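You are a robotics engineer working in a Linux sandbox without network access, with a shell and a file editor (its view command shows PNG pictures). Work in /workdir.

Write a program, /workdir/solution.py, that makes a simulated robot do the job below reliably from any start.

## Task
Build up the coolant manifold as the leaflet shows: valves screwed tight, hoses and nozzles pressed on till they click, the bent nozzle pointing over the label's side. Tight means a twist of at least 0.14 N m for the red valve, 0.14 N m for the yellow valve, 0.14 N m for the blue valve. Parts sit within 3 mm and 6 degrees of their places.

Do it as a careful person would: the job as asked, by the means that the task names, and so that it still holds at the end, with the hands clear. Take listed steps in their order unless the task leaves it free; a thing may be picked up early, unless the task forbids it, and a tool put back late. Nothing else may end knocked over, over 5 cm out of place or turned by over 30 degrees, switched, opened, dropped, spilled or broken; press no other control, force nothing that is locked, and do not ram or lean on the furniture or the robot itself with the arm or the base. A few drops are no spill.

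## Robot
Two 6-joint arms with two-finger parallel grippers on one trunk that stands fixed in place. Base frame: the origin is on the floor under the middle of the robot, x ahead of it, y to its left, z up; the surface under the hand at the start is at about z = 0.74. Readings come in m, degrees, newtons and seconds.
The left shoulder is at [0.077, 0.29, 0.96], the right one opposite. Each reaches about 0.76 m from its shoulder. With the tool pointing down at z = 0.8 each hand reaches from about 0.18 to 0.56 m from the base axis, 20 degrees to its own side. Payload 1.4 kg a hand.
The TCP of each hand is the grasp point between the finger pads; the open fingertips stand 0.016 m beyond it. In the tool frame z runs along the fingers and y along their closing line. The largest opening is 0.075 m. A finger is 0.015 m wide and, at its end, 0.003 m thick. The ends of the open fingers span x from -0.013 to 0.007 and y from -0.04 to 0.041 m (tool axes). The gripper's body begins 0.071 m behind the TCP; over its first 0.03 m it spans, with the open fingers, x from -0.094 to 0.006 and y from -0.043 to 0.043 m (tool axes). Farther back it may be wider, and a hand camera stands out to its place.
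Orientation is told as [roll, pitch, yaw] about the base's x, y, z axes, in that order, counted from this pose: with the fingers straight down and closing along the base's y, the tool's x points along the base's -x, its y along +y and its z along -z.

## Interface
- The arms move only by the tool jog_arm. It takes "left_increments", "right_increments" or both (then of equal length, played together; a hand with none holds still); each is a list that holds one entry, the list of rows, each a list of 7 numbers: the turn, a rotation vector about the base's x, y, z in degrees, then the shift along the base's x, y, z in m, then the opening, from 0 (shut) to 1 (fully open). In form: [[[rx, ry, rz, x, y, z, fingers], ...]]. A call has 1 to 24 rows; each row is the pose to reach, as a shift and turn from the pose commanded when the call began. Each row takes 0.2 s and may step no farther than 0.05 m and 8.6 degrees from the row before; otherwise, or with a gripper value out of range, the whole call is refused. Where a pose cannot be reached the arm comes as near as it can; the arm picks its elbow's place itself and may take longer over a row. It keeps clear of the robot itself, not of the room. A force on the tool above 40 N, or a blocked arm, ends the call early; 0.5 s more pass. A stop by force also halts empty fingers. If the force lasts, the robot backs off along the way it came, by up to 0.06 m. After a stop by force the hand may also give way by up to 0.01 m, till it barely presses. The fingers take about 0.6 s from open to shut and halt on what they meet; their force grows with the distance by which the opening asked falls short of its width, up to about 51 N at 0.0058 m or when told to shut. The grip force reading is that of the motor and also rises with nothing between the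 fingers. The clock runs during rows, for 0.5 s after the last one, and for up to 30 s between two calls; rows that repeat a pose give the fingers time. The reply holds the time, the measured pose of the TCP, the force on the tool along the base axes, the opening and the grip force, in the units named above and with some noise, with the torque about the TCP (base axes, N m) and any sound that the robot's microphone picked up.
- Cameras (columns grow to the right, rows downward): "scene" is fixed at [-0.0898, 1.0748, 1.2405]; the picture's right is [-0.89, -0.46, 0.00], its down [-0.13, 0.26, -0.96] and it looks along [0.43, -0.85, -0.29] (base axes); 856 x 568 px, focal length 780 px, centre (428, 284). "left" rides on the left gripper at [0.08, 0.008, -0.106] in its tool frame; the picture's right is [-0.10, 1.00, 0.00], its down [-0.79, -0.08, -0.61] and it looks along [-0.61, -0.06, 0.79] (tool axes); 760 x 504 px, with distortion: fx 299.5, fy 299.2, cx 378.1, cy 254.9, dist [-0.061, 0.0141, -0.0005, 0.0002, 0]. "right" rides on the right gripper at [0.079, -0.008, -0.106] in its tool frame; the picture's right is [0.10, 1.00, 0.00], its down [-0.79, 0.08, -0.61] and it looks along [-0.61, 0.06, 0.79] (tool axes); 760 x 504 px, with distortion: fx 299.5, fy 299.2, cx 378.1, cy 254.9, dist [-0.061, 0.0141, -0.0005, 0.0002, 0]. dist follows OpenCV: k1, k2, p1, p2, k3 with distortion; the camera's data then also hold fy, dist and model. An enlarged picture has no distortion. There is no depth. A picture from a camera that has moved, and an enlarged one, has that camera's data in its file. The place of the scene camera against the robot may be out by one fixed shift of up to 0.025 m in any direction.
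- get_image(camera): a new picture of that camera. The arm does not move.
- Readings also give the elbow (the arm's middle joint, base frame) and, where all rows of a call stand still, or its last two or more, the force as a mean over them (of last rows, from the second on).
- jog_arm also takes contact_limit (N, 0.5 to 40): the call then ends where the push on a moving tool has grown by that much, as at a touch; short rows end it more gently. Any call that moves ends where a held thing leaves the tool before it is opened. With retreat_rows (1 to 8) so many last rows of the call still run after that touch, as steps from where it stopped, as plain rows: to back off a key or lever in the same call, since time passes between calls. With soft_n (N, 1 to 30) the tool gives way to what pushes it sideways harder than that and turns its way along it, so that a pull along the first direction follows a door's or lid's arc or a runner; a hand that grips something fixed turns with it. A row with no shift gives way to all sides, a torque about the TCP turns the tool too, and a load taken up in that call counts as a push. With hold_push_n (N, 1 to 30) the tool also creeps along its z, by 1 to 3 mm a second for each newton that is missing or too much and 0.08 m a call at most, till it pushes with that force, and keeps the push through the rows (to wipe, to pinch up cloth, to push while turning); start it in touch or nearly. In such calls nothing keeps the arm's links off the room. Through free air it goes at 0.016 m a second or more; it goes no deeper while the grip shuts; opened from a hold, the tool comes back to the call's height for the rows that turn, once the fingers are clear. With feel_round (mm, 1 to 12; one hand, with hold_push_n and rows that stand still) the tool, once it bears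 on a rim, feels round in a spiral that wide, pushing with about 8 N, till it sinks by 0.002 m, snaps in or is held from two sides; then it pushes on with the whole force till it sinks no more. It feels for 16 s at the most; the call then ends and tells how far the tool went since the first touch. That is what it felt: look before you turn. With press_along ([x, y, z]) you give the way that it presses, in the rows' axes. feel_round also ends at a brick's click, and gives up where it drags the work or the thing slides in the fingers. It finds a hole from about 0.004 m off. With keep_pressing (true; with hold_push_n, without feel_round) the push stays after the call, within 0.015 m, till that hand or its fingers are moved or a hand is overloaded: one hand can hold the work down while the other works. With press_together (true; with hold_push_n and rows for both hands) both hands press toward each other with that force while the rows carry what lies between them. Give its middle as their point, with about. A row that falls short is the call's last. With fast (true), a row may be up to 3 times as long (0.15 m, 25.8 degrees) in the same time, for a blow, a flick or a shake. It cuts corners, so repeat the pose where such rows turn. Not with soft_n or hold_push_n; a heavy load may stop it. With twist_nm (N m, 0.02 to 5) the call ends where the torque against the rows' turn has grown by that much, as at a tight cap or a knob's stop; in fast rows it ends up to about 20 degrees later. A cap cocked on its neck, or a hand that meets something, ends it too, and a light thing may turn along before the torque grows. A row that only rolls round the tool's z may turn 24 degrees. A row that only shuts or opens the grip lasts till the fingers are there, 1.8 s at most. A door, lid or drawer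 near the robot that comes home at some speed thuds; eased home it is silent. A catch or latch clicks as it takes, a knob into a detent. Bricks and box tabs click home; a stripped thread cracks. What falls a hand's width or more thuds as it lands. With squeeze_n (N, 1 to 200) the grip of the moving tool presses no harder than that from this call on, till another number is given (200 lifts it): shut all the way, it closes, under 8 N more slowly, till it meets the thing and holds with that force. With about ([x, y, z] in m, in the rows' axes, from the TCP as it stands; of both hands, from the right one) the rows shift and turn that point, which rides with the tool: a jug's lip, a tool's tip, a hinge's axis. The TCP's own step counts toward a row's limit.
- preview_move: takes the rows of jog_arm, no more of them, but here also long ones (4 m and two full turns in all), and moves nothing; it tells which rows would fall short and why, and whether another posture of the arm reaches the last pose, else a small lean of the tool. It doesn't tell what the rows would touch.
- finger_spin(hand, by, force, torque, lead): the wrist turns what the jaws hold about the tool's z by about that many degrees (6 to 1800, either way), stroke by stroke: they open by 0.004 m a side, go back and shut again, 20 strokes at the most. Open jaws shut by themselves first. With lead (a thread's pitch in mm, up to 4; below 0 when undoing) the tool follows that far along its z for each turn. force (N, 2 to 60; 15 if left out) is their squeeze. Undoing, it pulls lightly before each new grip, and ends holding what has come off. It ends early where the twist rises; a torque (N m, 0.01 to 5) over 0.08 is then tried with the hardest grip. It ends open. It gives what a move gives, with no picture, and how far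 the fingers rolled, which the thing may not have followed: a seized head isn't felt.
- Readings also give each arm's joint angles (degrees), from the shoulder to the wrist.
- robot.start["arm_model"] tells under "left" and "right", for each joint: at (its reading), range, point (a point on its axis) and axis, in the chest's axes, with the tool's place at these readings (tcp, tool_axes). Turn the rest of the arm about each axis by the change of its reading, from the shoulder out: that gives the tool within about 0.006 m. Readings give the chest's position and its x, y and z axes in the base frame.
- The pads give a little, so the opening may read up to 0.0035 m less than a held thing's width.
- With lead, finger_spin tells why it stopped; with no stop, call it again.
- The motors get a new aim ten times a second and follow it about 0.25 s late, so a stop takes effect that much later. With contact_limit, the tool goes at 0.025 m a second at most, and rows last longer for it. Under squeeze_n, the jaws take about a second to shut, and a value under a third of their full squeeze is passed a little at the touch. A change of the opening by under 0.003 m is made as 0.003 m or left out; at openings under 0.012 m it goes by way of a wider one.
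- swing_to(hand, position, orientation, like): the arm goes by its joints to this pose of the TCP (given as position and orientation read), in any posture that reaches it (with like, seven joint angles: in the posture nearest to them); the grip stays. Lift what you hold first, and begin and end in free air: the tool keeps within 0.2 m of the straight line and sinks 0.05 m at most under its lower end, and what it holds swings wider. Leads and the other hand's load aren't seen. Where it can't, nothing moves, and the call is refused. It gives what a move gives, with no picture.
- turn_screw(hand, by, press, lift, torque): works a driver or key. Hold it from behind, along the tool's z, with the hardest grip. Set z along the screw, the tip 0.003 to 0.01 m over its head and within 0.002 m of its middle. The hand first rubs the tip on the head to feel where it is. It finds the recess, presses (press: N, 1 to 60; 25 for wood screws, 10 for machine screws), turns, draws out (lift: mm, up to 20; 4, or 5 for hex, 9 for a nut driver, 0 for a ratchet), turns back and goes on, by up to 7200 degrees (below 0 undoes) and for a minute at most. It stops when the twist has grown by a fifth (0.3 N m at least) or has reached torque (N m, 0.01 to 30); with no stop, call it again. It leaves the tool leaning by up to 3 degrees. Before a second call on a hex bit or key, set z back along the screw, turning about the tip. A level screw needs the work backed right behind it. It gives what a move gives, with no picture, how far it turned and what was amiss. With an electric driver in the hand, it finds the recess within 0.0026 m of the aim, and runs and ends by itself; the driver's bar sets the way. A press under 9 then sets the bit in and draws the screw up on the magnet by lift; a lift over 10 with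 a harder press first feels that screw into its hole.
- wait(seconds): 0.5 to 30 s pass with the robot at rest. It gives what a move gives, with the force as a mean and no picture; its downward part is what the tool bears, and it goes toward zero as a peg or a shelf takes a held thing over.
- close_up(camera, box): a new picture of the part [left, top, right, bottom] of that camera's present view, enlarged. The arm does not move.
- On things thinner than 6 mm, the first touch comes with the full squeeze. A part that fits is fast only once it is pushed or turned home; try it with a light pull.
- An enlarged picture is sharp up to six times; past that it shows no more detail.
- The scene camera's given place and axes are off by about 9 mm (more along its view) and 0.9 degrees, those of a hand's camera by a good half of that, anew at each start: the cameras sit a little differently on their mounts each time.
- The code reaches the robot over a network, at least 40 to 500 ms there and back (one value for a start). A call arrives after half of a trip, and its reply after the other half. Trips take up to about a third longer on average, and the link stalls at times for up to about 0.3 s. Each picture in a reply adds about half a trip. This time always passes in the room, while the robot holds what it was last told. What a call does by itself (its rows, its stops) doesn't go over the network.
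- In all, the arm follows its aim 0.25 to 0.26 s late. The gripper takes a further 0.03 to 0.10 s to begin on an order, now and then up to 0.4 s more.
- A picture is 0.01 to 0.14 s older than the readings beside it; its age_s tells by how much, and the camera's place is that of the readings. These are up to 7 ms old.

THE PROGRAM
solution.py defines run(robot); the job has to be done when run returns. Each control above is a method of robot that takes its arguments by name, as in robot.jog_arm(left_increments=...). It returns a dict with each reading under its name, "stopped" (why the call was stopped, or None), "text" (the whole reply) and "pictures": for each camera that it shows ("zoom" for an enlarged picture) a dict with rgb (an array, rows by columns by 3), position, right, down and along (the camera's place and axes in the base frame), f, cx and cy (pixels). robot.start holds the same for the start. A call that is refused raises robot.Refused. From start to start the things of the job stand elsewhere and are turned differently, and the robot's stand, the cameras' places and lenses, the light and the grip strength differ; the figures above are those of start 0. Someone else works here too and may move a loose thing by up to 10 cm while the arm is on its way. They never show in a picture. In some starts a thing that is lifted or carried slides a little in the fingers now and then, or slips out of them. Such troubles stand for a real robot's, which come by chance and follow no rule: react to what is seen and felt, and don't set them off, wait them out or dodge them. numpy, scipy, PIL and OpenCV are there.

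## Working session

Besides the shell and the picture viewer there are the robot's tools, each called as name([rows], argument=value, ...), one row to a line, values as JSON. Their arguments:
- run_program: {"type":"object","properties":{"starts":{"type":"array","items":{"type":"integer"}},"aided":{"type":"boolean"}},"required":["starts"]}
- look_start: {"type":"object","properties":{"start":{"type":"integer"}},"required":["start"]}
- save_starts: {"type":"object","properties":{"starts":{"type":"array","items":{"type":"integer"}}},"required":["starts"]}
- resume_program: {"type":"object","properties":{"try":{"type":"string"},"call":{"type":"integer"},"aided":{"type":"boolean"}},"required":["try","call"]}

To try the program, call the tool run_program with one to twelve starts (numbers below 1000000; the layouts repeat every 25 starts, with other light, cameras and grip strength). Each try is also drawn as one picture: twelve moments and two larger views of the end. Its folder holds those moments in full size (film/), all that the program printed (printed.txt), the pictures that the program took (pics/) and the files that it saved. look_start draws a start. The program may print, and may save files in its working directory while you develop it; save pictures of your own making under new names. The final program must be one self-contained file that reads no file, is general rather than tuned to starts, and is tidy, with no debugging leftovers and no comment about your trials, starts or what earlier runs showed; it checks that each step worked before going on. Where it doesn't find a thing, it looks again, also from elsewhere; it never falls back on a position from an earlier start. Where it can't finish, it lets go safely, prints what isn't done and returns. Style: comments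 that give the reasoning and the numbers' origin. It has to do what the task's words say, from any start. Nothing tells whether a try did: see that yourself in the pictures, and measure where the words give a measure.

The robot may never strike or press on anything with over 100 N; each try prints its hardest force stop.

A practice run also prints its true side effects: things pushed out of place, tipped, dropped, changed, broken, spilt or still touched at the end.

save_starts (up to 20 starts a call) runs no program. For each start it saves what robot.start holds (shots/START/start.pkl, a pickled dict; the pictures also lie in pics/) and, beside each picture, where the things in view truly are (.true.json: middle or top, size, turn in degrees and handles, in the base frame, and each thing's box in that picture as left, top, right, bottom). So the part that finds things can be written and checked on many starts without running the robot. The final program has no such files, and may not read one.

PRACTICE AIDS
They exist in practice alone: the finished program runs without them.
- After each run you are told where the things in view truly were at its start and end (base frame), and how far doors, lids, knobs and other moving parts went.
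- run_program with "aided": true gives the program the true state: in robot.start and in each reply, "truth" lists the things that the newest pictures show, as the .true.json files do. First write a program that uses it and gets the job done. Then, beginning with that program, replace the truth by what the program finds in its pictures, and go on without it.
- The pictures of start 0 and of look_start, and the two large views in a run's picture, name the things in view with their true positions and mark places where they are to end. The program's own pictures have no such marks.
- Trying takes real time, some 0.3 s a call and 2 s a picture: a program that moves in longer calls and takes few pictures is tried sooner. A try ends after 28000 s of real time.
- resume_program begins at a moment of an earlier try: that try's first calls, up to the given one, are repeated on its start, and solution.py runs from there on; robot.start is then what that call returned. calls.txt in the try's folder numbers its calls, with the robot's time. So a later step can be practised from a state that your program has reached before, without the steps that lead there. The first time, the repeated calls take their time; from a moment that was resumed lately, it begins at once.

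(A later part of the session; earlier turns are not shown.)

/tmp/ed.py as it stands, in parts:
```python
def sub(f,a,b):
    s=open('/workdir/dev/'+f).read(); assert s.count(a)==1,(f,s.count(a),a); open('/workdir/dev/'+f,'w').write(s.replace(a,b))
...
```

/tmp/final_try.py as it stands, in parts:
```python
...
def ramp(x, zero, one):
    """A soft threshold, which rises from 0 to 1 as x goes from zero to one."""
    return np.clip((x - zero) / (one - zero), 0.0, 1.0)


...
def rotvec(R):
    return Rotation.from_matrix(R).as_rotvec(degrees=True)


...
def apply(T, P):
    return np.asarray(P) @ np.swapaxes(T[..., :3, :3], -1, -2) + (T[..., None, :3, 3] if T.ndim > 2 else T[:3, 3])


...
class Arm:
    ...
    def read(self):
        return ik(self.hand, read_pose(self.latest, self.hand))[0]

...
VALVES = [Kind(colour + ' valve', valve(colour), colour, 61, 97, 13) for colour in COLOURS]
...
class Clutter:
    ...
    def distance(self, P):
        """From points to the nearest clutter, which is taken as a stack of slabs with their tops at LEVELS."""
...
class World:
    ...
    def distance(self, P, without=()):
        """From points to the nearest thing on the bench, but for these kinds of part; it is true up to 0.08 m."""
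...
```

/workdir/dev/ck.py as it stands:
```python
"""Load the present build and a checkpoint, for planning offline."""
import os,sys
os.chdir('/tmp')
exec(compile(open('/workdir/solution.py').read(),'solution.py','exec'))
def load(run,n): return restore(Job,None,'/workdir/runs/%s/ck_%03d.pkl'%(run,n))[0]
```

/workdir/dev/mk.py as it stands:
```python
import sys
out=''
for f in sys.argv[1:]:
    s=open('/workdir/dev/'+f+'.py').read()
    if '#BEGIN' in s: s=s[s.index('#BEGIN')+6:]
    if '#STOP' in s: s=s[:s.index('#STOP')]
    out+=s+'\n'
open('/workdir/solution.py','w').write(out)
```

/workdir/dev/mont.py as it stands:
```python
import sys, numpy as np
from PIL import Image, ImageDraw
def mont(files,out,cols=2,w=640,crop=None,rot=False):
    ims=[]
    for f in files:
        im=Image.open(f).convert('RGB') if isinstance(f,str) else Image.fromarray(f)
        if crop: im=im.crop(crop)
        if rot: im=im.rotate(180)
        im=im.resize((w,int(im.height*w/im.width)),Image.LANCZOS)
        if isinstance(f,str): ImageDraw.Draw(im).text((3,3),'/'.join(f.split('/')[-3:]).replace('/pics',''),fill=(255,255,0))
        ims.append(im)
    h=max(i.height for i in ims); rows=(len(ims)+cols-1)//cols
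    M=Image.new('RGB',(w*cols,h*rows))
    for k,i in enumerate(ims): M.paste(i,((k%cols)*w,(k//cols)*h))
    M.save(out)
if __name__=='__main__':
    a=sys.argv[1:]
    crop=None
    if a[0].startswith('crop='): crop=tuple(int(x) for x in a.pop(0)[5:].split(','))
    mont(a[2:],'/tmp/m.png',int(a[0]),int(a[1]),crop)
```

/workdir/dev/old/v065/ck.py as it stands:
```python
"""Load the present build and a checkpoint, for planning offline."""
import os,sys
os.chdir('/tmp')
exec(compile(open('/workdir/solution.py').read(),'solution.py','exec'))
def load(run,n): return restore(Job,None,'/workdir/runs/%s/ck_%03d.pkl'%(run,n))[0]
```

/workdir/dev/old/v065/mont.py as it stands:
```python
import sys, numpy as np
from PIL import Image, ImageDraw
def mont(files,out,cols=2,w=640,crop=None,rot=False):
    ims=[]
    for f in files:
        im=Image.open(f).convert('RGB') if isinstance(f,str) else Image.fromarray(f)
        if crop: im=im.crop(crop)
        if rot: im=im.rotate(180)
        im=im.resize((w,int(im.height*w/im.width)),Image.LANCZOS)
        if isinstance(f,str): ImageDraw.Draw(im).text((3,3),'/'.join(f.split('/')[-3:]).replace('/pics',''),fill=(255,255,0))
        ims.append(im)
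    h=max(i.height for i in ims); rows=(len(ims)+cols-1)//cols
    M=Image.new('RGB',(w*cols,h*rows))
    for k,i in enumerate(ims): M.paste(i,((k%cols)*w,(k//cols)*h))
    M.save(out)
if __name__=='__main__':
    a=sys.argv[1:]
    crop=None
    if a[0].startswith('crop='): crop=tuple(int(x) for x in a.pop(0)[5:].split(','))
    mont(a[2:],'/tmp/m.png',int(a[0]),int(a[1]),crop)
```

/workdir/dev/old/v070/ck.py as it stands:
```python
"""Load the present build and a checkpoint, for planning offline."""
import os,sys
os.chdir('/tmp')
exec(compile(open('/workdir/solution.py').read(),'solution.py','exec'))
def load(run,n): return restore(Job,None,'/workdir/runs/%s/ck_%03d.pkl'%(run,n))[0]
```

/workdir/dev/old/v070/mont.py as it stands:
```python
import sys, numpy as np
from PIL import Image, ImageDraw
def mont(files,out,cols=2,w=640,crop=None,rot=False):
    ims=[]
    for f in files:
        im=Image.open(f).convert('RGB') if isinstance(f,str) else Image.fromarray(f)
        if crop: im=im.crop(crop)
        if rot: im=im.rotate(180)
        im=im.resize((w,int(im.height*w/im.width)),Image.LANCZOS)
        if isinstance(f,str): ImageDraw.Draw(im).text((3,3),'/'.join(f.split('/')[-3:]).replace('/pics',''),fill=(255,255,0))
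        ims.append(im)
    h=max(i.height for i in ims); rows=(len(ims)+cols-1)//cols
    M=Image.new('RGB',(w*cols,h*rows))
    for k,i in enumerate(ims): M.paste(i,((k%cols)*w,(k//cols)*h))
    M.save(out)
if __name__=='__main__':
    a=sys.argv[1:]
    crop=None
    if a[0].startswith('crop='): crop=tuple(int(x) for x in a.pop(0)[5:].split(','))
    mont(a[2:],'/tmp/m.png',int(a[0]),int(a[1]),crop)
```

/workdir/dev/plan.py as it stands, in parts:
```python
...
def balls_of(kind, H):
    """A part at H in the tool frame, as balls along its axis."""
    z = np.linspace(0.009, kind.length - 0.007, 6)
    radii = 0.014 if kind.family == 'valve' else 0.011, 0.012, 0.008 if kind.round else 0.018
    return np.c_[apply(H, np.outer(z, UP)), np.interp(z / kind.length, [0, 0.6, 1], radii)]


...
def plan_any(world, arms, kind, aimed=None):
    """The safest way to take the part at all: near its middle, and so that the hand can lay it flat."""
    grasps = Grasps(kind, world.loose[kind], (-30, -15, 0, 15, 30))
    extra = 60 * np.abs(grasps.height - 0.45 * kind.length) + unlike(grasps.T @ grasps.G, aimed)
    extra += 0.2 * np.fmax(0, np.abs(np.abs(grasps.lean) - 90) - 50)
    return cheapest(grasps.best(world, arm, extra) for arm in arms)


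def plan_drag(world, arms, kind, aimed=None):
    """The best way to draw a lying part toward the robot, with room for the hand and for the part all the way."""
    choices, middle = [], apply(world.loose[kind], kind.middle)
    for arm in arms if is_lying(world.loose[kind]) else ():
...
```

```bash
cd /workdir/dev; cat core.py | sed -n 1,338p
```

```text
from shapes import *
#BEGIN

# ---- Driving a soft arm --------------------------------------------------------------------------------------------------

# A joint is a spring behind dry friction: it moves only once its command leads it by BAND degrees, and by DRAG more for
# each N m of weight that it carries; the middle of that band shifts by BIAS for each N m. These come from the
# differences between commands and readings. STIFFNESS (N m a degree) is the reckoned torque over that difference.
BAND = np.array([0.37, 0.42, 0.45, 1.15, 1.15, 0.9])
DRAG = np.array([0, 0.15, 0.125, 0, 0, 0])
BIAS = np.array([0, -0.025, -0.035, 0, -0.15, 0])
STIFFNESS = np.radians([80, 80, 80, 10, 10, 10])
# A link lies off its motor's reading: by SAG degrees for each N m over a middling load, by SLACK to the side on which
# the weight pulls, and by PLAY behind the way that it last went. These, and the links' masses (kg), are fitted to what
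# the hand cameras show of fixed things from many postures.
SAG, MIDDLING_LOAD = np.array([0, 0.06, 0.04, 0.2, 0.16, 0]), np.array([0, 4, 3, 0.5, 0, 0])
SLACK = np.array([0, 0, 0, 0.09, 0.13, 0])
PLAY = 0.09
MASSES = (0.6, 1.0, 0.4, 0.9)
# Every choice of joints that move while the others stay still.
SUBSETS = np.array(list(itertools.product((0, 1), repeat=6)), float)


class Trouble(Exception):
    """A step did not work; the job goes on from what is then seen and felt."""


def rows_between(T0, poses):
    """The turns and shifts from T0 to these poses, as jog_arm takes them."""
    return np.concatenate([rotvec(poses[:, :3, :3] @ T0[:3, :3].T), poses[:, :3, 3] - T0[:3, 3]], 1)


def subdivide(hand, qs, step, turn):
    """Fill in joint angles between these, till the tool moves and turns by less than so much from one to the next."""
    out = [qs[0]]
    for a, b in zip(qs[:-1], qs[1:]):
        n = 1
        while True:
            Q = a + np.linspace(0, 1, n + 1)[:, None] * (b - a)
            P = fk(hand, Q)[0]
            over = max(norm(np.diff(P[:, :3, 3], axis=0), axis=1).max() / step,
                       norm(rotvec(P[1:, :3, :3] @ np.swapaxes(P[:-1, :3, :3], 1, 2)), axis=1).max() / turn)
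            if over < 1:
                break
            n = max(n + 1, int(n * over))
        out += list(Q[1:])
    return np.array(out)


def camera_pose(data):
    """A camera's axes come rounded, so they are made square again."""
    u, _, v = np.linalg.svd(np.array([data['right'], data['down'], data['along']]).T)
    return pose(u @ v, data['position'])


class View(Picture):
    """A picture of a hand's camera, with the arm's state when it was taken. The camera's place is worked out anew at each
    use, so that it gains from all that is learnt about the arm later."""

    def __init__(self, arm, data):
        super().__init__(data, arm.cast)
        self.arm, self.gap, self.way = arm, arm.gap, arm.way
        self.read = ik(arm.hand, camera_pose(data) @ inv(arm.read_mount))[0]

    @property
    def tool(self):
        return true_tool(self.arm.hand, true_joints(self.read, self.way, self.arm.errors), self.arm.errors)

    @property
    def camera(self):
        return self.tool @ self.arm.mount

    @property
    def hidden(self):
        """The pixels of the hand itself, with a wider border till the fingertips have been found in the picture."""
        return silhouette(self, gripper(self.gap, 2.0 if self.arm.tips is not None else 5.0), inv(self.arm.mount))

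    def onto(self, uv, z):
        """Where the rays through these pixels meet the level z."""
        C = self.camera
        d = self.ray(uv) @ C[:3, :3].T
        return C[:3, 3] + d * ((z - C[2, 3]) / np.minimum(d[..., 2], -0.02))[..., None]


def jacobian(q):
    """Axes and places of the six joints, and the places of the four links' weights; places are told from the TCP."""
    T, elbow, wrist = fk('left', q)
    a = np.radians(q)
    out = np.stack([np.cos(a[..., 0]), np.sin(a[..., 0]), 0 * a[..., 0]], -1)
    across, pitch = np.cross(UP, out), a[..., 1:4].sum(-1, keepdims=True)
    shoulder = SHOULDER['left'] + SHOULDER_OUT * out
    hand, centre = (T[..., :3, 3] + T[..., :3, :3] @ p for p in (WRIST_IN_TOOL, [-0.035, 0, -0.1]))
    axes = np.stack([UP + 0 * out, across, across, across, np.cos(pitch) * out - np.sin(pitch) * UP, T[..., :3, 2]], -2)
    places = np.stack([shoulder - SHOULDER_OUT * out, shoulder, elbow, wrist, hand, hand], -2)
    weights = np.stack([(shoulder + elbow) / 2, (elbow + wrist) / 2, (wrist + hand) / 2, centre], -2)
    return axes, places - T[..., None, :3, 3], weights - T[..., None, :3, 3]


def gravity(q):
    """The torque (N m) of the links' weight about each joint."""
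    axes, places, weights = jacobian(q)
    arms = np.cross(weights[..., None, :, :] - places[..., None, :], -UP)
    carried = np.arange(4) >= np.array([0, 0, 1, 2, 3, 3])[:, None]
    return 9.81 * (np.einsum('...jkc,...jc->...jk', arms, axes) * carried * MASSES).sum(-1)


def yielding(q, lever):
    """For a newton pressed down at this offset from the TCP: the joints' give in degrees, and that point's in mm."""
    axes, places, _ = jacobian(q)
    torque = -np.cross(axes, lever[..., None, :] - places) @ UP
    return torque / STIFFNESS, 1000 * np.radians(torque ** 2 / STIFFNESS).sum(-1)


def true_joints(read, way, errors):
    """The links' angles for these readings. An arm's 15 fixed errors are: six offsets of the readings (degrees), a turn
    (degrees) and a shift (mm) of the camera on its mount, and a shift of the whole arm (mm)."""
    load = gravity(read)
    return read + errors[:6] + SAG * (load - MIDDLING_LOAD) + SLACK * np.tanh(load / 0.1) - PLAY * way


def true_tool(hand, q, errors):
    return shifted(fk(hand, q)[0], errors[12:] / 1000)


def true_mount(read_mount, errors):
    return read_mount @ pose(rot(errors[6:9]), errors[9:12] / 1000)


class Arm:
    """One arm. It knows its joints three ways: as commanded, as read, and as they truly are (q, and the tool's pose). load
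    is the kind of part that it holds, and hold that part's pose in the tool frame."""

    def __init__(self, robot, hand, latest, both):
        self.robot, self.hand, self.latest, self.both = robot, hand, latest, both
        first = robot.start['pictures'][hand]
        self.read_mount = inv(read_pose(robot.start, hand)) @ camera_pose(first)
        self.cast = colour_cast(first['rgb'])
        self.lens = Picture(first, self.cast)
        self.errors, self.tips = np.zeros(15), None
        self.opening, self.command, self.anchored, self.clicked = 1.0, self.read, False, False
        self.load = self.hold = None
        self.band, self.bias = BAND.copy(), np.zeros(6)

    def call(self, name, **arguments):
        """After a refusal, a stop or a row out of reach, the commanded poses are known only roughly."""
        try:
            reply = getattr(self.robot, name)(**arguments)
        except self.robot.Refused as refusal:
            self.command, self.anchored = self.read, False
            raise Trouble('%s was refused (%s)' % (name, refusal)) from refusal
        self.latest.update(reply)
        self.clicked |= any(sound in str(reply.get('heard')) for sound in ('snap', 'click'))
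        if reply['stopped'] or 'out of reach' in reply['text']:
            note('STOP', reply['stopped'] or 'out of reach', self.read.round())
            for arm in self.both:
                arm.command, arm.anchored = arm.read, False
        return reply

    @property
    def read(self):
        return ik(self.hand, read_pose(self.latest, self.hand))[0]

    @property
    def q(self):
        return true_joints(self.read, self.way, self.errors)

    def friction(self, q):
        """The middle and the half width of the band within which the command moves without moving the joint."""
        load = gravity(q)
        return self.bias + BIAS * load, self.band + DRAG * np.abs(load)

    @property
    def way(self):
        """For each joint, where the command lies in the band: 1 or -1 if it was last driven up or down."""
        read = self.read
        middle, band = self.friction(read)
        return np.clip((self.command - read - middle) / band, -1, 1)

    @property
    def tool(self):
        return self.fk(self.q)

    def fk(self, q):
        return true_tool(self.hand, q, self.errors)

    def ik(self, T, elbow=FORE_BEND):
        q, margin = ik(self.hand, shifted(T, -self.errors[12:] / 1000), elbow)
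        read = q - self.errors[:6]
        return q, np.minimum(margin, np.minimum(read - LIMITS[:, 0], LIMITS[:, 1] - read).min(-1))

    def joints(self, T, point=np.zeros(3), elbow=0.0):
        """Joint angles for T. Where the wrist is at its limit the tool leans, but this point of it still gets there;
        where the elbow would be straighter than it may, the tool stays short of T, toward the shoulder."""
        low, high = LIMITS[:, 0] + 2 + np.maximum(self.errors[:6], 0), LIMITS[:, 1] - 2 + np.minimum(self.errors[:6], 0)
        goal = apply(T, point)
        for _ in range(8):
            wanted = self.ik(T, max(elbow, low[2]))[0]
            q = np.clip(wanted, low, high)
            if np.abs(q - wanted).max() < 0.01:
                break
            T = shifted(self.fk(q), goal - apply(self.fk(q), point))
        return q

    @property
    def mount(self):
        return true_mount(self.read_mount, self.errors)

    @property
    def gap(self):
        return self.latest[self.hand + '_finger_gap']

    @property
    def force(self):
        return np.array(self.latest[self.hand + '_force'])

    def anchor(self):
        """Rows count from the last command. Where that is in doubt, swing to the present pose, which is given outright. If
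        that is refused, the readings have to do till the next move."""
        if not self.anchored:
            q = np.clip(self.read + self.friction(self.read)[0], *LIMITS.T)
            T = fk(self.hand, q)[0]
            angles = Rotation.from_matrix(T[:3, :3] @ DOWN).as_euler('xyz', degrees=True)
            try:
                reply = self.call('swing_to', hand=self.hand, position=T[:3, 3].tolist(), orientation=angles.tolist(),
                                  like=robot_joints(self.hand, q))
            except Trouble:
                note('swing refused')
                return
            if not reply['stopped']:
                self.command, self.anchored = q, True

    def play(self, commands, step=0.045, first=0, hold=0, **options):
        """Send a path of joint commands as rows, just within jog_arm's 0.05 m, 8.6 degrees and 24 rows; first and hold are
        rows that stand still before and after it. Returns whether all rows ran as told."""
        self.anchor()
        commands = np.clip(commands, LIMITS[:, 0] + 0.5, LIMITS[:, 1] - 0.5)
        path = subdivide(self.hand, [self.command] + list(commands), step, 8.2)
        path = np.concatenate([path[:1]] * first + [path] + [path[-1:]] * hold)
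        poses = fk(self.hand, path)[0]
        for k in range(0, len(poses) - 1, 24):
            rows = [[*map(float, row), float(self.opening)] for row in rows_between(poses[k], poses[k + 1:k + 25])]
            self.command = path[k + len(rows)]
            reply = self.call('jog_arm', **{self.hand + '_increments': [rows]}, **options)
            lag(self, path[k + len(rows)], reply)
            if reply['stopped'] or 'out of reach' in reply['text']:
                return False
        return True

    def follow(self, qs, **options):
        """Take the true joints through these angles; each command leads by the friction that it has to overcome."""
        self.anchor()
        start, read, way = self.q, self.read, self.way
        at, lead, commands = start, self.command - read, []
        for q in qs:
            moves = np.abs(q - at) > 0.03
            wanted = np.where(moves, np.sign(q - at), way)
            middle, band = self.friction(q)
            # A joint that goes on a short way keeps the lead that it has, which is surer than the model's.
            anew = moves & ((wanted * way < 0.6) | (np.abs(q - start) > 3) | (np.abs(lead - middle) > 2 * band))
            lead, at, way = np.where(anew, middle + wanted * band, lead), np.where(moves, q, at), wanted
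            commands.append(at - (true_joints(at - self.errors[:6], way, self.errors) - at + self.errors[:6]) + lead)
        done = self.play(commands, **options)
        # The lead with which the joints have come to rest mends the model of their friction, by 15 % each time.
        miss = self.command - self.read - middle - way * band
        if done and self.anchored and options.get('hold') and np.abs(miss).max() < 1.2:
            miss = miss * (moves & (np.abs(at - start) > 1))
            self.bias = self.bias + 0.15 * miss
            self.band = np.clip(self.band + 0.15 * way * miss, 0.4 * BAND, 1.8 * BAND)
        return done

    def line(self, T, step=0.02, **options):
        """Take the tool straight to T."""
        return self.follow([self.joints(P) for P in between(self.tool, T, step)], **options)

    def nearest(self, T, point=np.zeros(3), give=0.05):
        """Joint angles that bring this point of the tool to where T has it. A joint that has to turn back lands
        0.22 degrees off, one that goes on 0.07, so joints stay still where a small turn of the tool does as well
        (a turn counts as the way it makes at a lever of give)."""
        q, tool = self.q, self.tool
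        axes, places, _ = jacobian(q)
        J = np.radians(np.c_[np.cross(axes, tool[:3, :3] @ point - places), give * axes]).T
        exact = self.joints(T, point) - q
        moves = (np.linalg.pinv(J * SUBSETS[:, None]) @ (J @ exact)) * SUBSETS
        scatter = np.where(np.sign(moves) * self.way > 0.6, 0.07, 0.22) * SUBSETS
        off = departure(self.fk(q + exact) @ pose(p=point), self.fk(q + moves) @ pose(p=point))
        cost = off ** 2 @ np.repeat([give ** 2, 1], 3) + scatter ** 2 @ (J ** 2).sum(0)
        return q + moves[cost.argmin()]

    def miss(self, T, point=np.zeros(3)):
        """How far this point of the tool is from where T has it."""
        return apply(self.tool, point) - apply(T, point)

    def settle(self, T, tolerance, tries, point=np.zeros(3)):
        """Go the short way to T, and on till the readings agree."""
        for _ in range(tries):
            q = self.nearest(T, point)
            askew = np.degrees(norm(departure(T, self.tool)[:3]))
            if norm(self.miss(T, point)) < tolerance and askew < 1.7 or np.abs(q - self.q).max() < 0.03:
                break
            steps = 1 + int(norm(self.miss(T, point)) / 0.012)
            self.follow(np.linspace(self.q, q, steps + 1)[1:], hold=2)

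    def bearing(self, T, point):
        """A function that gives the command under which this point of the tool, held at T, presses down with a force. Each
        joint is wound up by its own share, so the push is straight down, and the tool keeps its lean."""
        q = self.ik(T)[0]
        per_newton = yielding(q, T[:3, :3] @ point)[0]
        middle, band = self.friction(q)
        rest = q - (self.q - self.read) + middle
        friction = np.sign(per_newton) * band * np.minimum(1, np.abs(per_newton) / 0.1)
        return lambda force: rest + np.sign(force) * friction + force * per_newton

    def relax(self):
        """Take back whatever the command presses with, so that the hand stays put when it lets go."""
        self.play([self.read + self.friction(self.read)[0]])

    def twist(self, point):
        """The torque that the tool meets about the vertical through this point."""
        return (np.array(self.latest[self.hand + '_torque']) + np.cross(self.tool[:3, 3] - point, self.force))[2]

    def grip(self, gap, rows=1, **options):
        """Open or shut to this gap, with the arm at rest."""
        self.opening = min(1.0, gap / 0.075)
        self.anchor()
        return self.play([self.command] * rows, **options)

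    def look(self, points=None, border=0.01):
        """The whole picture, or an enlargement (sharp up to six times) of the part of it that holds these points."""
        if points is None:
            return View(self, self.call('get_image', camera=self.hand)['pictures'][self.hand])
        P = apply(inv(self.tool @ self.mount), points)
        depth = np.maximum(P[:, 2:], 0.02)
        uv, room = P[:, :2] / depth * self.lens.f + self.lens.centre, border / depth * self.lens.f
        low, high = (uv - room).min(0), (uv + room).max(0)
        half = self.lens.size / 2 * np.clip(((high - low) / self.lens.size).max(), 1 / 6, 1)
        middle = np.clip((low + high) / 2, half, self.lens.size - half)
        box = [int(v) for v in np.r_[middle - half, middle + half]]
        return View(self, self.call('close_up', camera=self.hand, box=box)['pictures']['zoom'])
```

```bash
cd /workdir/runs/075_start907; sed -n '/next blue valve/,/screw blue/p' out.txt | cut -c1-200 | head -70; ls pics | grep png | tr '\n' ' ' | cut -c1-1500
```

```text
[237 508s] next blue valve None 15
[237 508s] aside blue valve 7.0 2.9
[240 525s] sight blue valve True [0.84 0.88 0.85] [ 5.1  2.6 -2.7] tilt 98 z 749.9
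[240 525s] pick blue valve left cost 10.0 gap 0.053 slant -12 lean 111 skew 30 q [-18.  51.  85.  36.  24.  40.]
[243 530s]   down [-0.9 -0.  -0.3]  [-2.2 -0.7  0.4]
[244 532s]   down [2.3 0.2 0.8]  [-1.8  0.2  0.6]
[246 534s]   down [2.  1.7 1.8]  [0.3 0.7 7.7]
[247 535s]   bears [1.  0.3 1.5] [ 1.6 -0.7  8. ]
[256 545s]   shut 0.0206 0.022 [ 4.8  2.8 -1.8] [1.2 0.6 6. ]
[257 547s] lay blue valve [300.  -40.  753.3] heading -60 q [-57.  37. 112.   8.  -2.   5.]
[261 559s]   laid [ 0.2 -0.5  2.2] [-0.2 -0.1  1.5]
[264 562s] next blue valve 2.6 27
[267 571s] sight blue valve True [0.73 0.98 1.  ] [ 0.7 -3.1 -1.2] tilt 97 z 751.8
[267 571s] pick blue valve right cost 2.7 gap 0.036 slant 0 lean 60 skew 0 q [ 22.  47. 111.  29. -37.  78.]
[269 574s]   down [-0.8 -0.9 -1. ]  [0.4 0.4 1.2]
[270 576s]   down [2.1 0.6 1.7]  [-0.2  0.5  1.5]
[272 578s]   down [-1.3 -0.6 -1.2]  [0.2 0.7 0.5]
[273 580s]   shut 0.0206 0.022 [-0.6 -0.1 -1.3] [ 0.1 -0.3  1.2]
[275 582s] held blue valve 0.96 [ 0.4  0.  -0.1 -0.7 -0.4  0.1] gap 0.0206
[275 582s] put blue valve [0.13] [40.]
[276 587s] travel missed [-0.13  0.03  0.69  1.1  -0.08  0.09] [ 0.3 -0.7  0.8]
[279 590s]   at 21 [-0.87 -1.43 18.88] [-2.2 -0.8  0. ] 
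[280 590s] held blue valve 0.9 [ 0.1 -0.   0.   0.1  0.   0. ] gap 0.0206
[280 590s]   seat 0.9 [ 1.6  8.9  1.3 -0.7  1.1 -0.2]
[283 594s]   at 13 [-0.47 -1.97  9.74] [-1.1 -1.8  1.5] 
[284 594s] held blue valve 0.96 [-0.1  0.   0.   0.   0.   0. ] gap 0.0206
[284 594s]   seat 0.86 [-0.3  1.6  0.1  0.  -0.2  0.3]
[286 597s]   at 10 [ 0.8  -1.1  10.31] [-1.6  0.   0.3] 
[288 600s]   at 10 [ 0.48  1.27 10.58] [-0.7 -1.  -0.3] 
[289 601s]   at 10 [ 0.39  0.69 10.27] [-1.4 -1.5 -0.4] 
[290 602s]   at 6 [ 0.45 -0.57  6.42] [-1.4  0.5 -0.4] 
[291 603s]   at 3 [-0.26 -0.62  4.71] [-5.  -3.   5.4] 
[292 603s]   seat 0.84 [ 1.5  4.6  0.3  0.   0.2 -0.4]
[292 603s]   in? [-0.27 -0.82  5.09]
[294 606s] screw blue valve right 5.0 135.0 -85.0
000_left.png 000_right.png 000_scene.png 007_left.png 009_left.png 012_left.png 014_left.png 016_left.png 019_left.png 021_zoom.png 024_zoom.png 026_zoom.png 029_zoom.png 031_zoom.png 035_right.png 037_right.png 040_right.png 042_right.png 044_right.png 047_right.png 049_zoom.png 052_zoom.png 054_zoom.png 057_zoom.png 059_zoom.png 066_zoom.png 088_zoom.png 109_zoom.png 117_zoom.png 123_zoom.png 126_zoom.png 135_zoom.png 144_zoom.png 148_zoom.png 185_zoom.png 190_zoom.png 198_zoom.png 205_zoom.png 209_zoom.png 216_zoom.png 223_zoom.png 227_zoom.png 272_zoom.png 277_zoom.png 306_zoom.png 314_zoom.png 319_zoom.png 323_zoom.png 332_zoom.png 337_zoom.png 341_zoom.png 377_zoom.png 380_zoom.png 390_right.png 392_right.png 394_zoom.png 396_zoom.png 402_zoom.png 404_zoom.png 433_zoom.png 440_zoom.png 446_zoom.png 450_zoom.png 458_zoom.png 462_zoom.png 471_zoom.png 475_zoom.png 482_zoom.png 486_zoom.png 490_zoom.png 498_zoom.png 506_zoom.png 509_zoom.png 518_zoom.png 521_zoom.png 537_zoom.png 544_zoom.png 548_zoom.png 552_zoom.png 557_zoom.png 562_zoom.png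 565_zoom.png 574_zoom.png 579_zoom.png 586_zoom.png 589_zoom.png 591_zoom.png 597_zoom.png 602_zoom.png 607_zoom.png 622_zoom.png 629_zoom.png 633_zoom.png 635_zoom.png 639_zoom.png 649_zoom.png 652_zoom.png 659_zoom.png 663_zoom.png 676_zoom.png 680_zoom.png 683_zoom.png 687_zoom.png 694_zoom.png 697_zoom.png 705_zoom.png 709_zoom.png 712_zoom.png 720_zoom.png 725_zoom.png 728_zoom.png 732_zoom.png 
```

View /workdir/runs/075_start907/film.png

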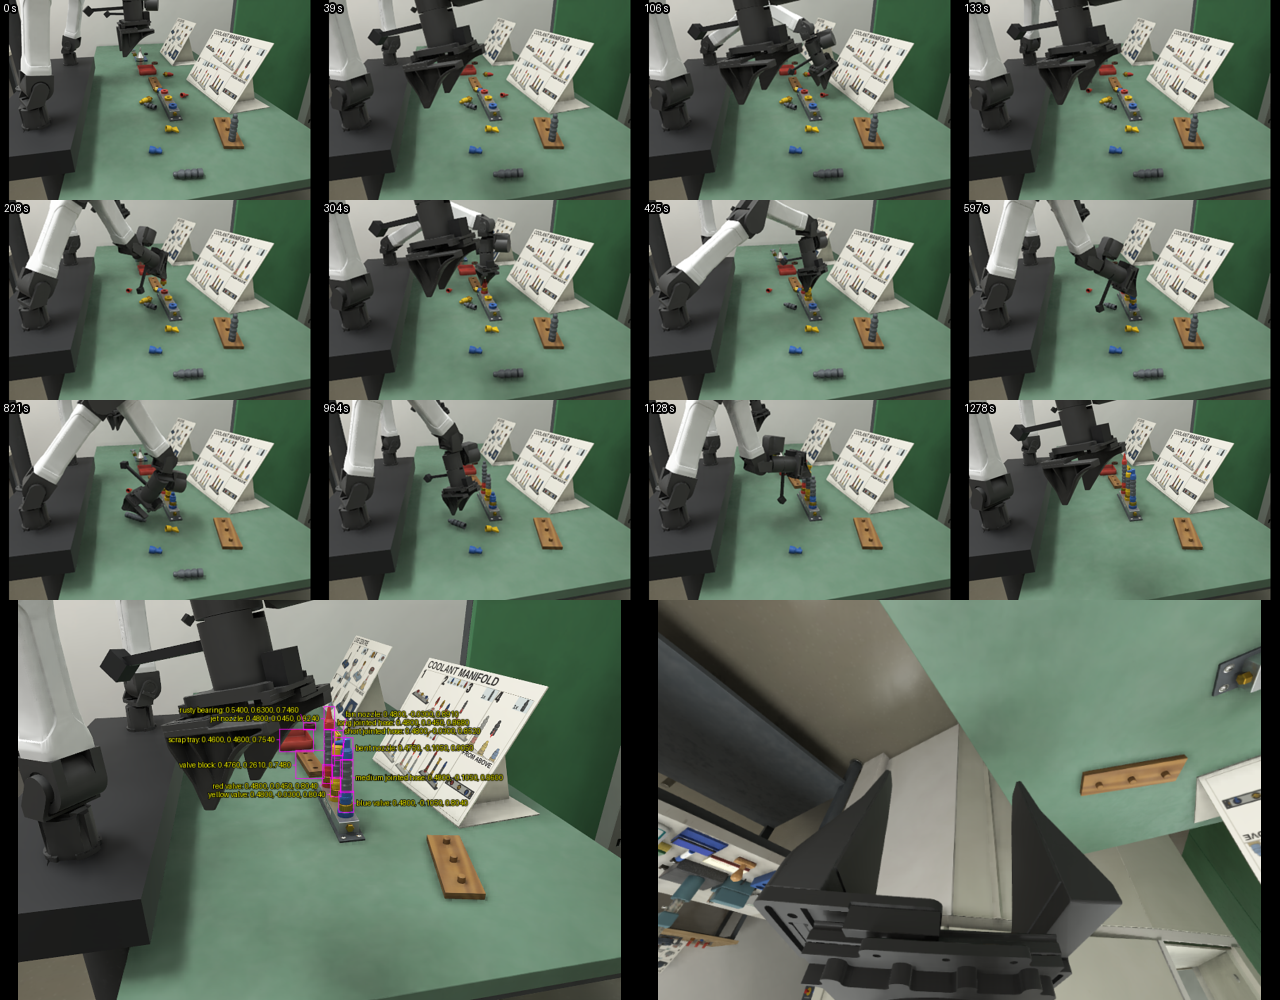

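```bash
cd /workdir/runs/075_start907/pics; python3 /workdir/dev/mont.py 3 600 014_left.png 016_left.png 088_zoom.png 277_zoom.png 390_right.png 392_right.png; grep -n "pick\|aside\|drag\|early" ../out.txt | cut -c1-170 | head -12
```

```text
2:[49 68s] early jet nozzle 1.3738045312798444 18.231664087153227
3:[49 68s] aside jet nozzle 1.4 1.6
6:[54 107s] pick jet nozzle left cost 1.4 gap 0.036 slant -6 lean 130 skew 0 q [-30.  65.  58.  41. -19. -60.]
14:[69 133s] aside red valve 0.6 1.6
16:[71 147s] pick red valve left cost 0.7 gap 0.042 slant 0 lean 130 skew 0 q [  6.  44. 102.   1.   3.   5.]
25:[89 191s] pick red valve right cost 2.5 gap 0.036 slant 0 lean 60 skew 0 q [ 22.  47. 112.  29. -37.  78.]
67:[160 346s] pick yellow valve left cost 12.8 gap 0.03 slant 6 lean 60 skew 0 q [-60.  44. 116.   7. -33. 104.]
109:[237 508s] aside blue valve 7.0 2.9
111:[240 525s] pick blue valve left cost 10.0 gap 0.053 slant -12 lean 111 skew 30 q [-18.  51.  85.  36.  24.  40.]
121:[267 571s] pick blue valve right cost 2.7 gap 0.036 slant 0 lean 60 skew 0 q [ 22.  47. 111.  29. -37.  78.]
164:[337 726s] pick long hose right cost 2.7 gap 0.036 slant -1 lean 45 skew 0 q [ 5. 61. 62. 35. 40. 57.]
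173:[348 743s] aside long hose 14.4 1.0
```

View /tmp/m.png

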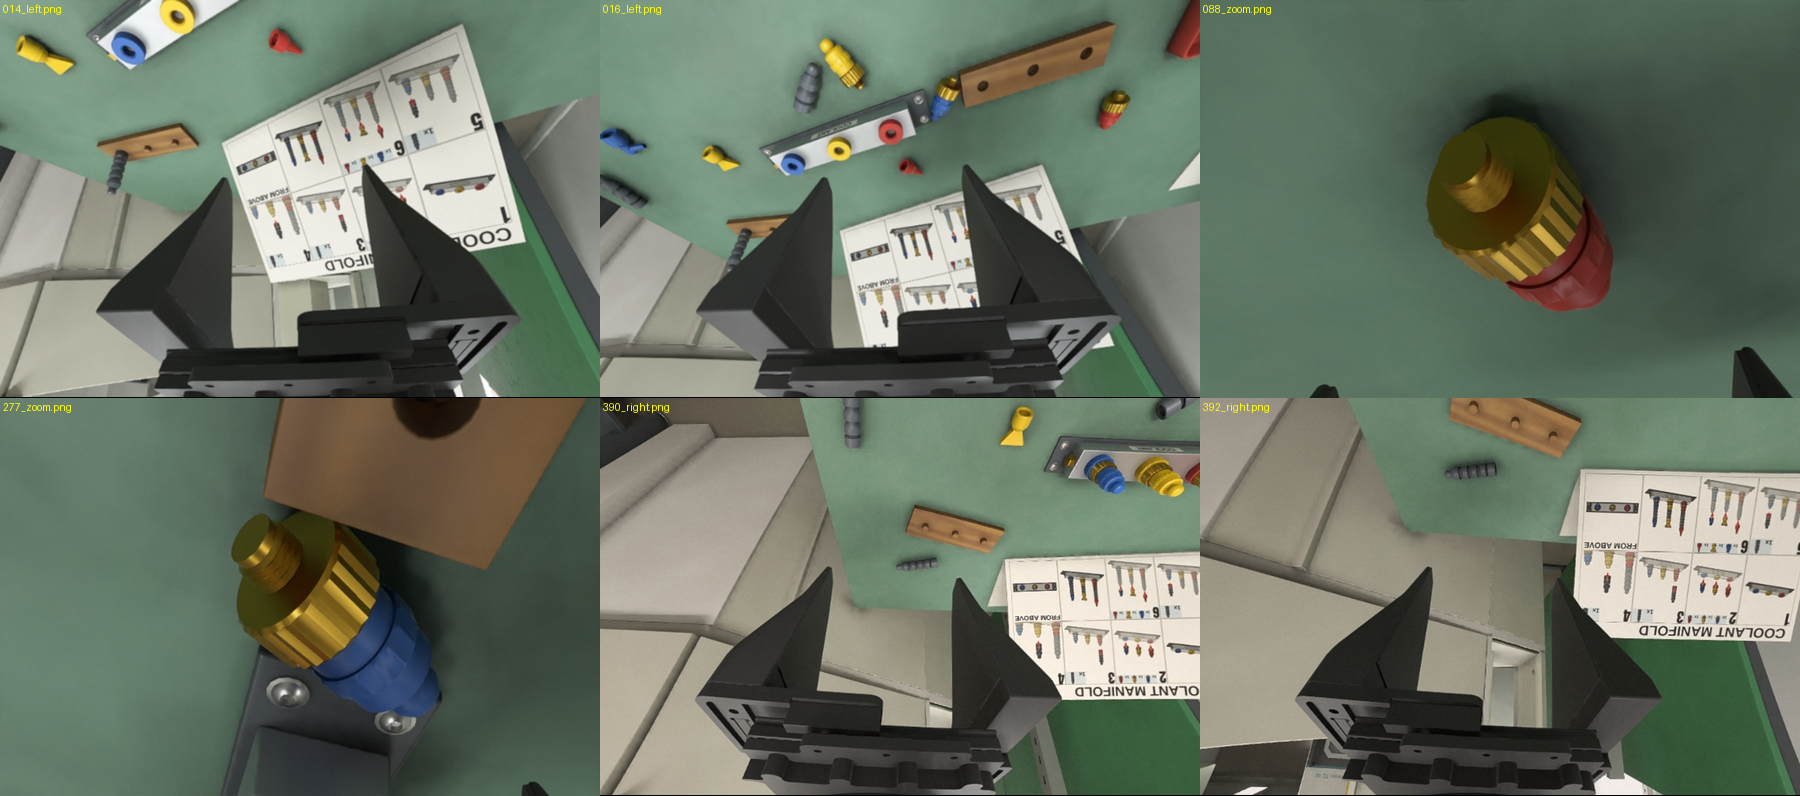

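```bash
cd /workdir/dev; cat /tmp/ed.py | head -40; cat dry.py | head -60; cat b.sh; cat y2.py
```

```text
def sub(f,a,b):
    s=open('/workdir/dev/'+f).read(); assert s.count(a)==1,(f,s.count(a),a); open('/workdir/dev/'+f,'w').write(s.replace(a,b))
def cut(f,a,b,new):
    s=open('/workdir/dev/'+f).read(); i=s.index(a); j=s.index(b,i) if b else len(s); open('/workdir/dev/'+f,'w').write(s[:i]+new+s[j:])
import re, textwrap
W=124
def _find(lines,start):
    hits=[i for i,l in enumerate(lines) if l.lstrip().startswith(start)]
    assert len(hits)==1,(start,len(hits)); return hits[0]
def doc(f,start,text):
    """Set the docstring of the def or class whose line begins so."""
    p='/workdir/dev/'+f; L=open(p).read().split('\n'); i=_find(L,start)
    ind=' '*(len(L[i])-len(L[i].lstrip())+4)
    while not L[i].rstrip().endswith(':'): i+=1
    j=i+1
    if L[j].lstrip().startswith('"""'):
        while not (L[j].rstrip().endswith('"""') and (j>i+1 or L[j].count('"""')==2)): j+=1
        j+=1
    new=textwrap.wrap('"""'+' '.join(text.split())+'"""',W,initial_indent=ind,subsequent_indent=ind,break_on_hyphens=False)
    if start.startswith('class') and L[j].strip(): new.append('')
    open(p,'w').write('\n'.join(L[:i+1]+new+L[j:]))
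def com(f,start,text):
    p='/workdir/dev/'+f; L=open(p).read().split('\n'); i=_find(L,start)
    ind=' '*(len(L[i])-len(L[i].lstrip()))
    new=textwrap.wrap(' '.join(text.split()),W,initial_indent=ind+'# ',subsequent_indent=ind+'# ',break_on_hyphens=False)
    open(p,'w').write('\n'.join(L[:i]+new+L[i:]))
def head(f,title):
    sub(f,'#BEGIN\n','#BEGIN\n\n'+('# ---- '+title+' ').ljust(W,'-')+'\n\n')
"""Kinematic dry run of the whole job from the saved surveys: vision is replaced by the believed poses."""
import sys,pickle,time,traceback; sys.path.insert(0,'/workdir/dev')
import job,hands,core,plan
from hands import *
job.Job=job.Eyes
VERB='-v' in sys.argv
LOG=[]
class Dry:
    class Refused(Exception): pass
    def __init__(s,J): s.J=J; s.t=0; s.calls=0; s.worst=(1,''); s.cmd={}; s.events=[]
    def reply(s,**k):
        s.calls+=1; return dict(stopped=None,heard='',text='',time=s.t,**k)
    def swing_to(s,hand,position,orientation,like):
        s.cmd[hand]=pose(Rotation.from_euler('xyz',orientation,degrees=True).as_matrix()@DOWN,position); s.t+=1; return s.reply()
    def jog_arm(s,**kw):
        hand=[h for h in SIDE if h+'_increments' in kw][0]; arm=[a for a in s.J.arms if a.hand==hand][0]
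        rows=np.array(kw[hand+'_increments'][0]); assert 1<=len(rows)<=24, len(rows)
        prev=np.zeros(7)
        for x in rows:
            assert np.linalg.norm(x[3:6]-prev[3:6])<=0.05 and np.linalg.norm(rotvec(rot(x[:3])@rot(prev[:3]).T))<=8.6; assert 0<=x[6]<=1; prev=x
        s.t+=0.2*len(rows)+1.0
        T0=s.cmd[hand]; P=pose(rot(rows[:,:3])@T0[:3,:3],T0[:3,3]+rows[:,3:6]); s.cmd[hand]=P[-1]
        fn=[f.name for f in traceback.extract_stack() if f.filename.endswith(('hands.py','job.py'))]
        r={}; heard=''
        read=arm.read; reads=[]
        if 'press' in fn: heard='snap'; reads=[read]
        else:
            for q in ik(hand,P)[0]:
                middle,band=arm.friction(read); read=np.clip(read,q-middle-band,q-middle+band); reads.append(read)
        T=fk(hand,reads[-1])[0]
        r[hand+'_position']=list(T[:3,3]); r[hand+'_orientation']=list(Rotation.from_matrix(T[:3,:3]@DOWN).as_euler('xyz',degrees=True))
        gap=r[hand+'_finger_gap']=max(x[6]*0.075,0.021)
        r[hand+'_force']=[0,0,0]; w=s.J.world
        tight=any((T_-seat_of(k))[2,3]<0.0005 for k,T_ in w.placed.items())
        r[hand+'_torque']=[0,0,0.4 if tight else 0.05]
        tools=arm.fk(true_joints(np.array(reads),arm.way,arm.errors))
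        near=[k for k,T_ in list(w.loose.items())+[(k,w.manifold@T_) for k,T_ in {**w.placed,**w.built}.items()] if fn[-1] not in('travel','park') and np.linalg.norm(apply(T_,k.middle)-tools[:,:3,3],axis=1).min()<0.035 and (k is s.kind or k in column_of(s.kind))]
        room=w.clearance(arm,tools,hand_balls(gap),near,floor=False).min()
        if room<0.002: s.events.append('%s/%s %.0f'%(s.kind.name,'.'.join(fn[-2:]),1000*room))
        out=s.reply(**r); out['heard']=heard; return out
def getJ(s):
    J=pickle.load(open(f'/tmp/J{s}.pkl','rb'))
    J.world.loose={[k for k in KINDS if k.name==kk.name][0]:T for kk,T in J.world.loose.items()}
    J.__class__=hands.Job; J.world.placed={}; J.world.blocked=[]; J.lost=set(); J.missed=dict.fromkeys(KINDS,0); J.vain=dict.fromkeys(KINDS,0); J.sought=dict.fromkeys(KINDS,0); J.fast=set(); J.laid=dict.fromkeys(KINDS,0); J.last_seen={k:apply(T,k.middle) for k,T in J.world.loose.items()}
    D=Dry(J); J.latest={}; D.kind=KINDS[0]
    for a in J.arms:
        a.both=J.arms; a.anchored=True; a.robot,a.latest,a.load,a.hold,a.clicked=D,J.latest,None,None,False
        q=PARK*[SIDE[a.hand],1,1,1,1,1]; T=fk(a.hand,q)[0]; a.command=q; D.cmd[a.hand]=T; a.opening=1.0
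        J.latest.update({a.hand+'_joint angles':[0]*7,a.hand+'_position':list(T[:3,3]),a.hand+'_orientation':list(Rotation.from_matrix(T[:3,:3]@DOWN).as_euler('xyz',degrees=True)),a.hand+'_finger_gap':0.075,a.hand+'_force':[0,0,0],'stopped':None,'time':0})
    return J,D
def note(*a):
    LOG.append(a)
    if VERB and not str(a[0]).startswith('  '): print('[%d %.0f]'%(D.calls,D.t),*a)
core.lag=lambda *a:None
for m in (job,hands,core): m.note=note; m.show=m.peek=lambda *a:None; m.checkpoint=lambda *a,**k:None; m.STATE=dict(n=0); m.print=lambda *a:None
def look(s,*a,**k): s.robot.t+=0.4; s.robot.calls+=1
Arm.look=look
def sight(s,arm,kind): arm.look(); return True
Eyes.sight=sight
Eyes.feel=lambda s,*a,**k:None
#!/bin/bash
python3 /workdir/dev/mk.py kin vis shapes core calib parts world plan job hands dbg "$@" && python3 -m py_compile /workdir/solution.py && echo built
def resume(robot):
    t=robot.start['time']; path=None
    for run_ in open('/workdir/dev/resume.txt').read().split():
        for line in open('/workdir/runs/%s/calls.txt'%run_):
            w=line.split()
            if w[0].isdigit() and abs(float(w[1])-t)<0.11 and os.path.exists('/workdir/runs/%s/ck_%03d.pkl'%(run_,int(w[0]))): path='/workdir/runs/%s/ck_%03d.pkl'%(run_,int(w[0]))
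    note('resume',t,path)
    J=restore(Job,robot,path)[0]; J.world.__dict__.setdefault('blocked',[]); J.__dict__.setdefault('missed',dict.fromkeys(KINDS,0)); J.__dict__.setdefault('vain',dict.fromkeys(KINDS,0)); J.__dict__.setdefault('sought',dict.fromkeys(KINDS,0)); return J
def truth(arm,name):
    r=arm.robot.get_image(camera=arm.hand)
    t=r.get('truth'); t=t.get('things',t) if isinstance(t,dict) else t
    note('   TRUTH',[(x['centre'],x['yaw'],x.get('tilt')) for x in t if name in x['name']])
def go(robot):
    if robot.start['time']>1: J=resume(robot)
    else: J=Job(robot); J.survey(); checkpoint(J,'%03d'%STATE['n']); import resource; note('rss',resource.getrusage(resource.RUSAGE_SELF).ru_maxrss//1024)
    try: J.build()
    finally: J.wind_up()
```

```bash
cd /workdir/dev; cat /tmp/t3.py | head -30; ls /workdir/runs/075_start907/ck_* | tr '\n' ' '; python3 - <<'E'
exec(open('/tmp/ed.py').read())
sub('plan.py','''    extra += 0.2 * np.fmax(0, np.abs(np.abs(grasps.lean) - 90) - 50)
''','''    extra += 0.2 * np.fmax(0, np.abs(np.abs(grasps.lean) - 90) - 50)
    # A part that swings into line must not shove what lies beside it.
    balls = balls_of(kind, grasps.T)
    swung = apply(grasps.T @ grasps.swing @ inv(grasps.T), balls[:, :3])
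    before, after = (world.distance(P, [kind]) - balls[:, 3] for P in (balls[:, :3], swung))
    extra += 10 * ramp((np.minimum(before, 0) - after).max(1), 0.002, 0.007)
''')
E
```

```text
exec(open('/tmp/t1.py').read())
run,ck,k=sys.argv[1],int(sys.argv[2]),int(sys.argv[3]); kind=KINDS[k]
J=load(run,ck); print(kind.name,[x.name for x in J.lost])
fs=[f for f in sorted(glob.glob(f'/workdir/runs/{run}/d*_search.pkl')) if int(f.split('/')[-1][1:].split('_')[0])>ck][:int(sys.argv[4])]
def pics():
    for f in fs:
        STATE['n']=int(f.split('/')[-1][1:].split('_')[0]); yield view_of(J.arms,pickle.load(open(f,'rb')))
t=time.time()
for seen in J.seek(kind,pics()):
    print(STATE['n'],round(time.time()-t,1),seen and (seen.good,np.round([seen.cover,seen.edges,seen.visible,seen.support],2),1000*seen.middle,round(np.degrees(np.arccos(seen.pose[2,2]))),J.namesakes(seen))); t=time.time()
/workdir/runs/075_start907/ck_049.pkl /workdir/runs/075_start907/ck_086.pkl /workdir/runs/075_start907/ck_114.pkl /workdir/runs/075_start907/ck_157.pkl /workdir/runs/075_start907/ck_187.pkl /workdir/runs/075_start907/ck_237.pkl /workdir/runs/075_start907/ck_264.pkl /workdir/runs/075_start907/ck_294.pkl /workdir/runs/075_start907/ck_335.pkl /workdir/runs/075_start907/ck_343.pkl /workdir/runs/075_start907/ck_348.pkl /workdir/runs/075_start907/ck_358.pkl /workdir/runs/075_start907/ck_385.pkl /workdir/runs/075_start907/ck_414.pkl /workdir/runs/075_start907/ck_425.pkl /workdir/runs/075_start907/ck_453.pkl /workdir/runs/075_start907/ck_471.pkl /workdir/runs/075_start907/ck_485.pkl /workdir/runs/075_start907/ck_510.pkl /workdir/runs/075_start907/ck_525.pkl /workdir/runs/075_start907/ck_553.pkl /workdir/runs/075_start907/ck_569.pkl /workdir/runs/075_start907/ck_592.pkl /workdir/runs/075_start907/ck_608.pkl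 /workdir/runs/075_start907/ck_638.pkl /workdir/runs/075_start907/ck_668.pkl 
```

```bash
cd /workdir/dev; cat /tmp/t1.py; cat > /tmp/t7.py <<'E'
exec(open('/tmp/t1.py').read())
J=load('075_start907',237); kind=VALVES[2]
t=time.time()
c=plan_any(J.world,J.arms,kind); print(c and c.cost, c and round(norm(rotvec((inv(J.world.loose[kind])@c.gripped)[:3,:3]))), time.time()-t)
d=plan_drag(J.world,J.arms,kind); print(d.cost,d.pull)
E
python3 /tmp/t7.py
```

```text
exec(open('/workdir/dev/ck.py').read())
import glob,time
def view_of(arms,d):
    a=[a for a in arms if a.hand==d['hand']][0]; v=View.__new__(View)
    Picture.__init__(v,dict(rgb=cv2.imdecode(d['jpg'],1),f=d['f'][0],fy=d['f'][1],cx=d['centre'][0]+.5,cy=d['centre'][1]+.5,dist=d['dist']),a.cast)
    v.arm,v.gap,v.way,v.read=a,d['gap'],d['way'],d['read']; return vTraceback (most recent call last):
  File "/tmp/t7.py", line 2, in <module>
    J=load('075_start907',237); kind=VALVES[2]
  File "<string>", line 5, in load
NameError: name 'restore' is not defined
```

```bash
cd /workdir/dev; cat ck.py; ./b.sh y2; python3 /tmp/t7.py
```

```text
"""Load the present build and a checkpoint, for planning offline."""
import os,sys
os.chdir('/tmp')
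exec(compile(open('/workdir/solution.py').read(),'solution.py','exec'))
def load(run,n): return restore(Job,None,'/workdir/runs/%s/ck_%03d.pkl'%(run,n))[0]
built
9.853150128579497 0 3.2254672050476074
2.9085086827156235 [-0.06  0.01  0.  ]
```

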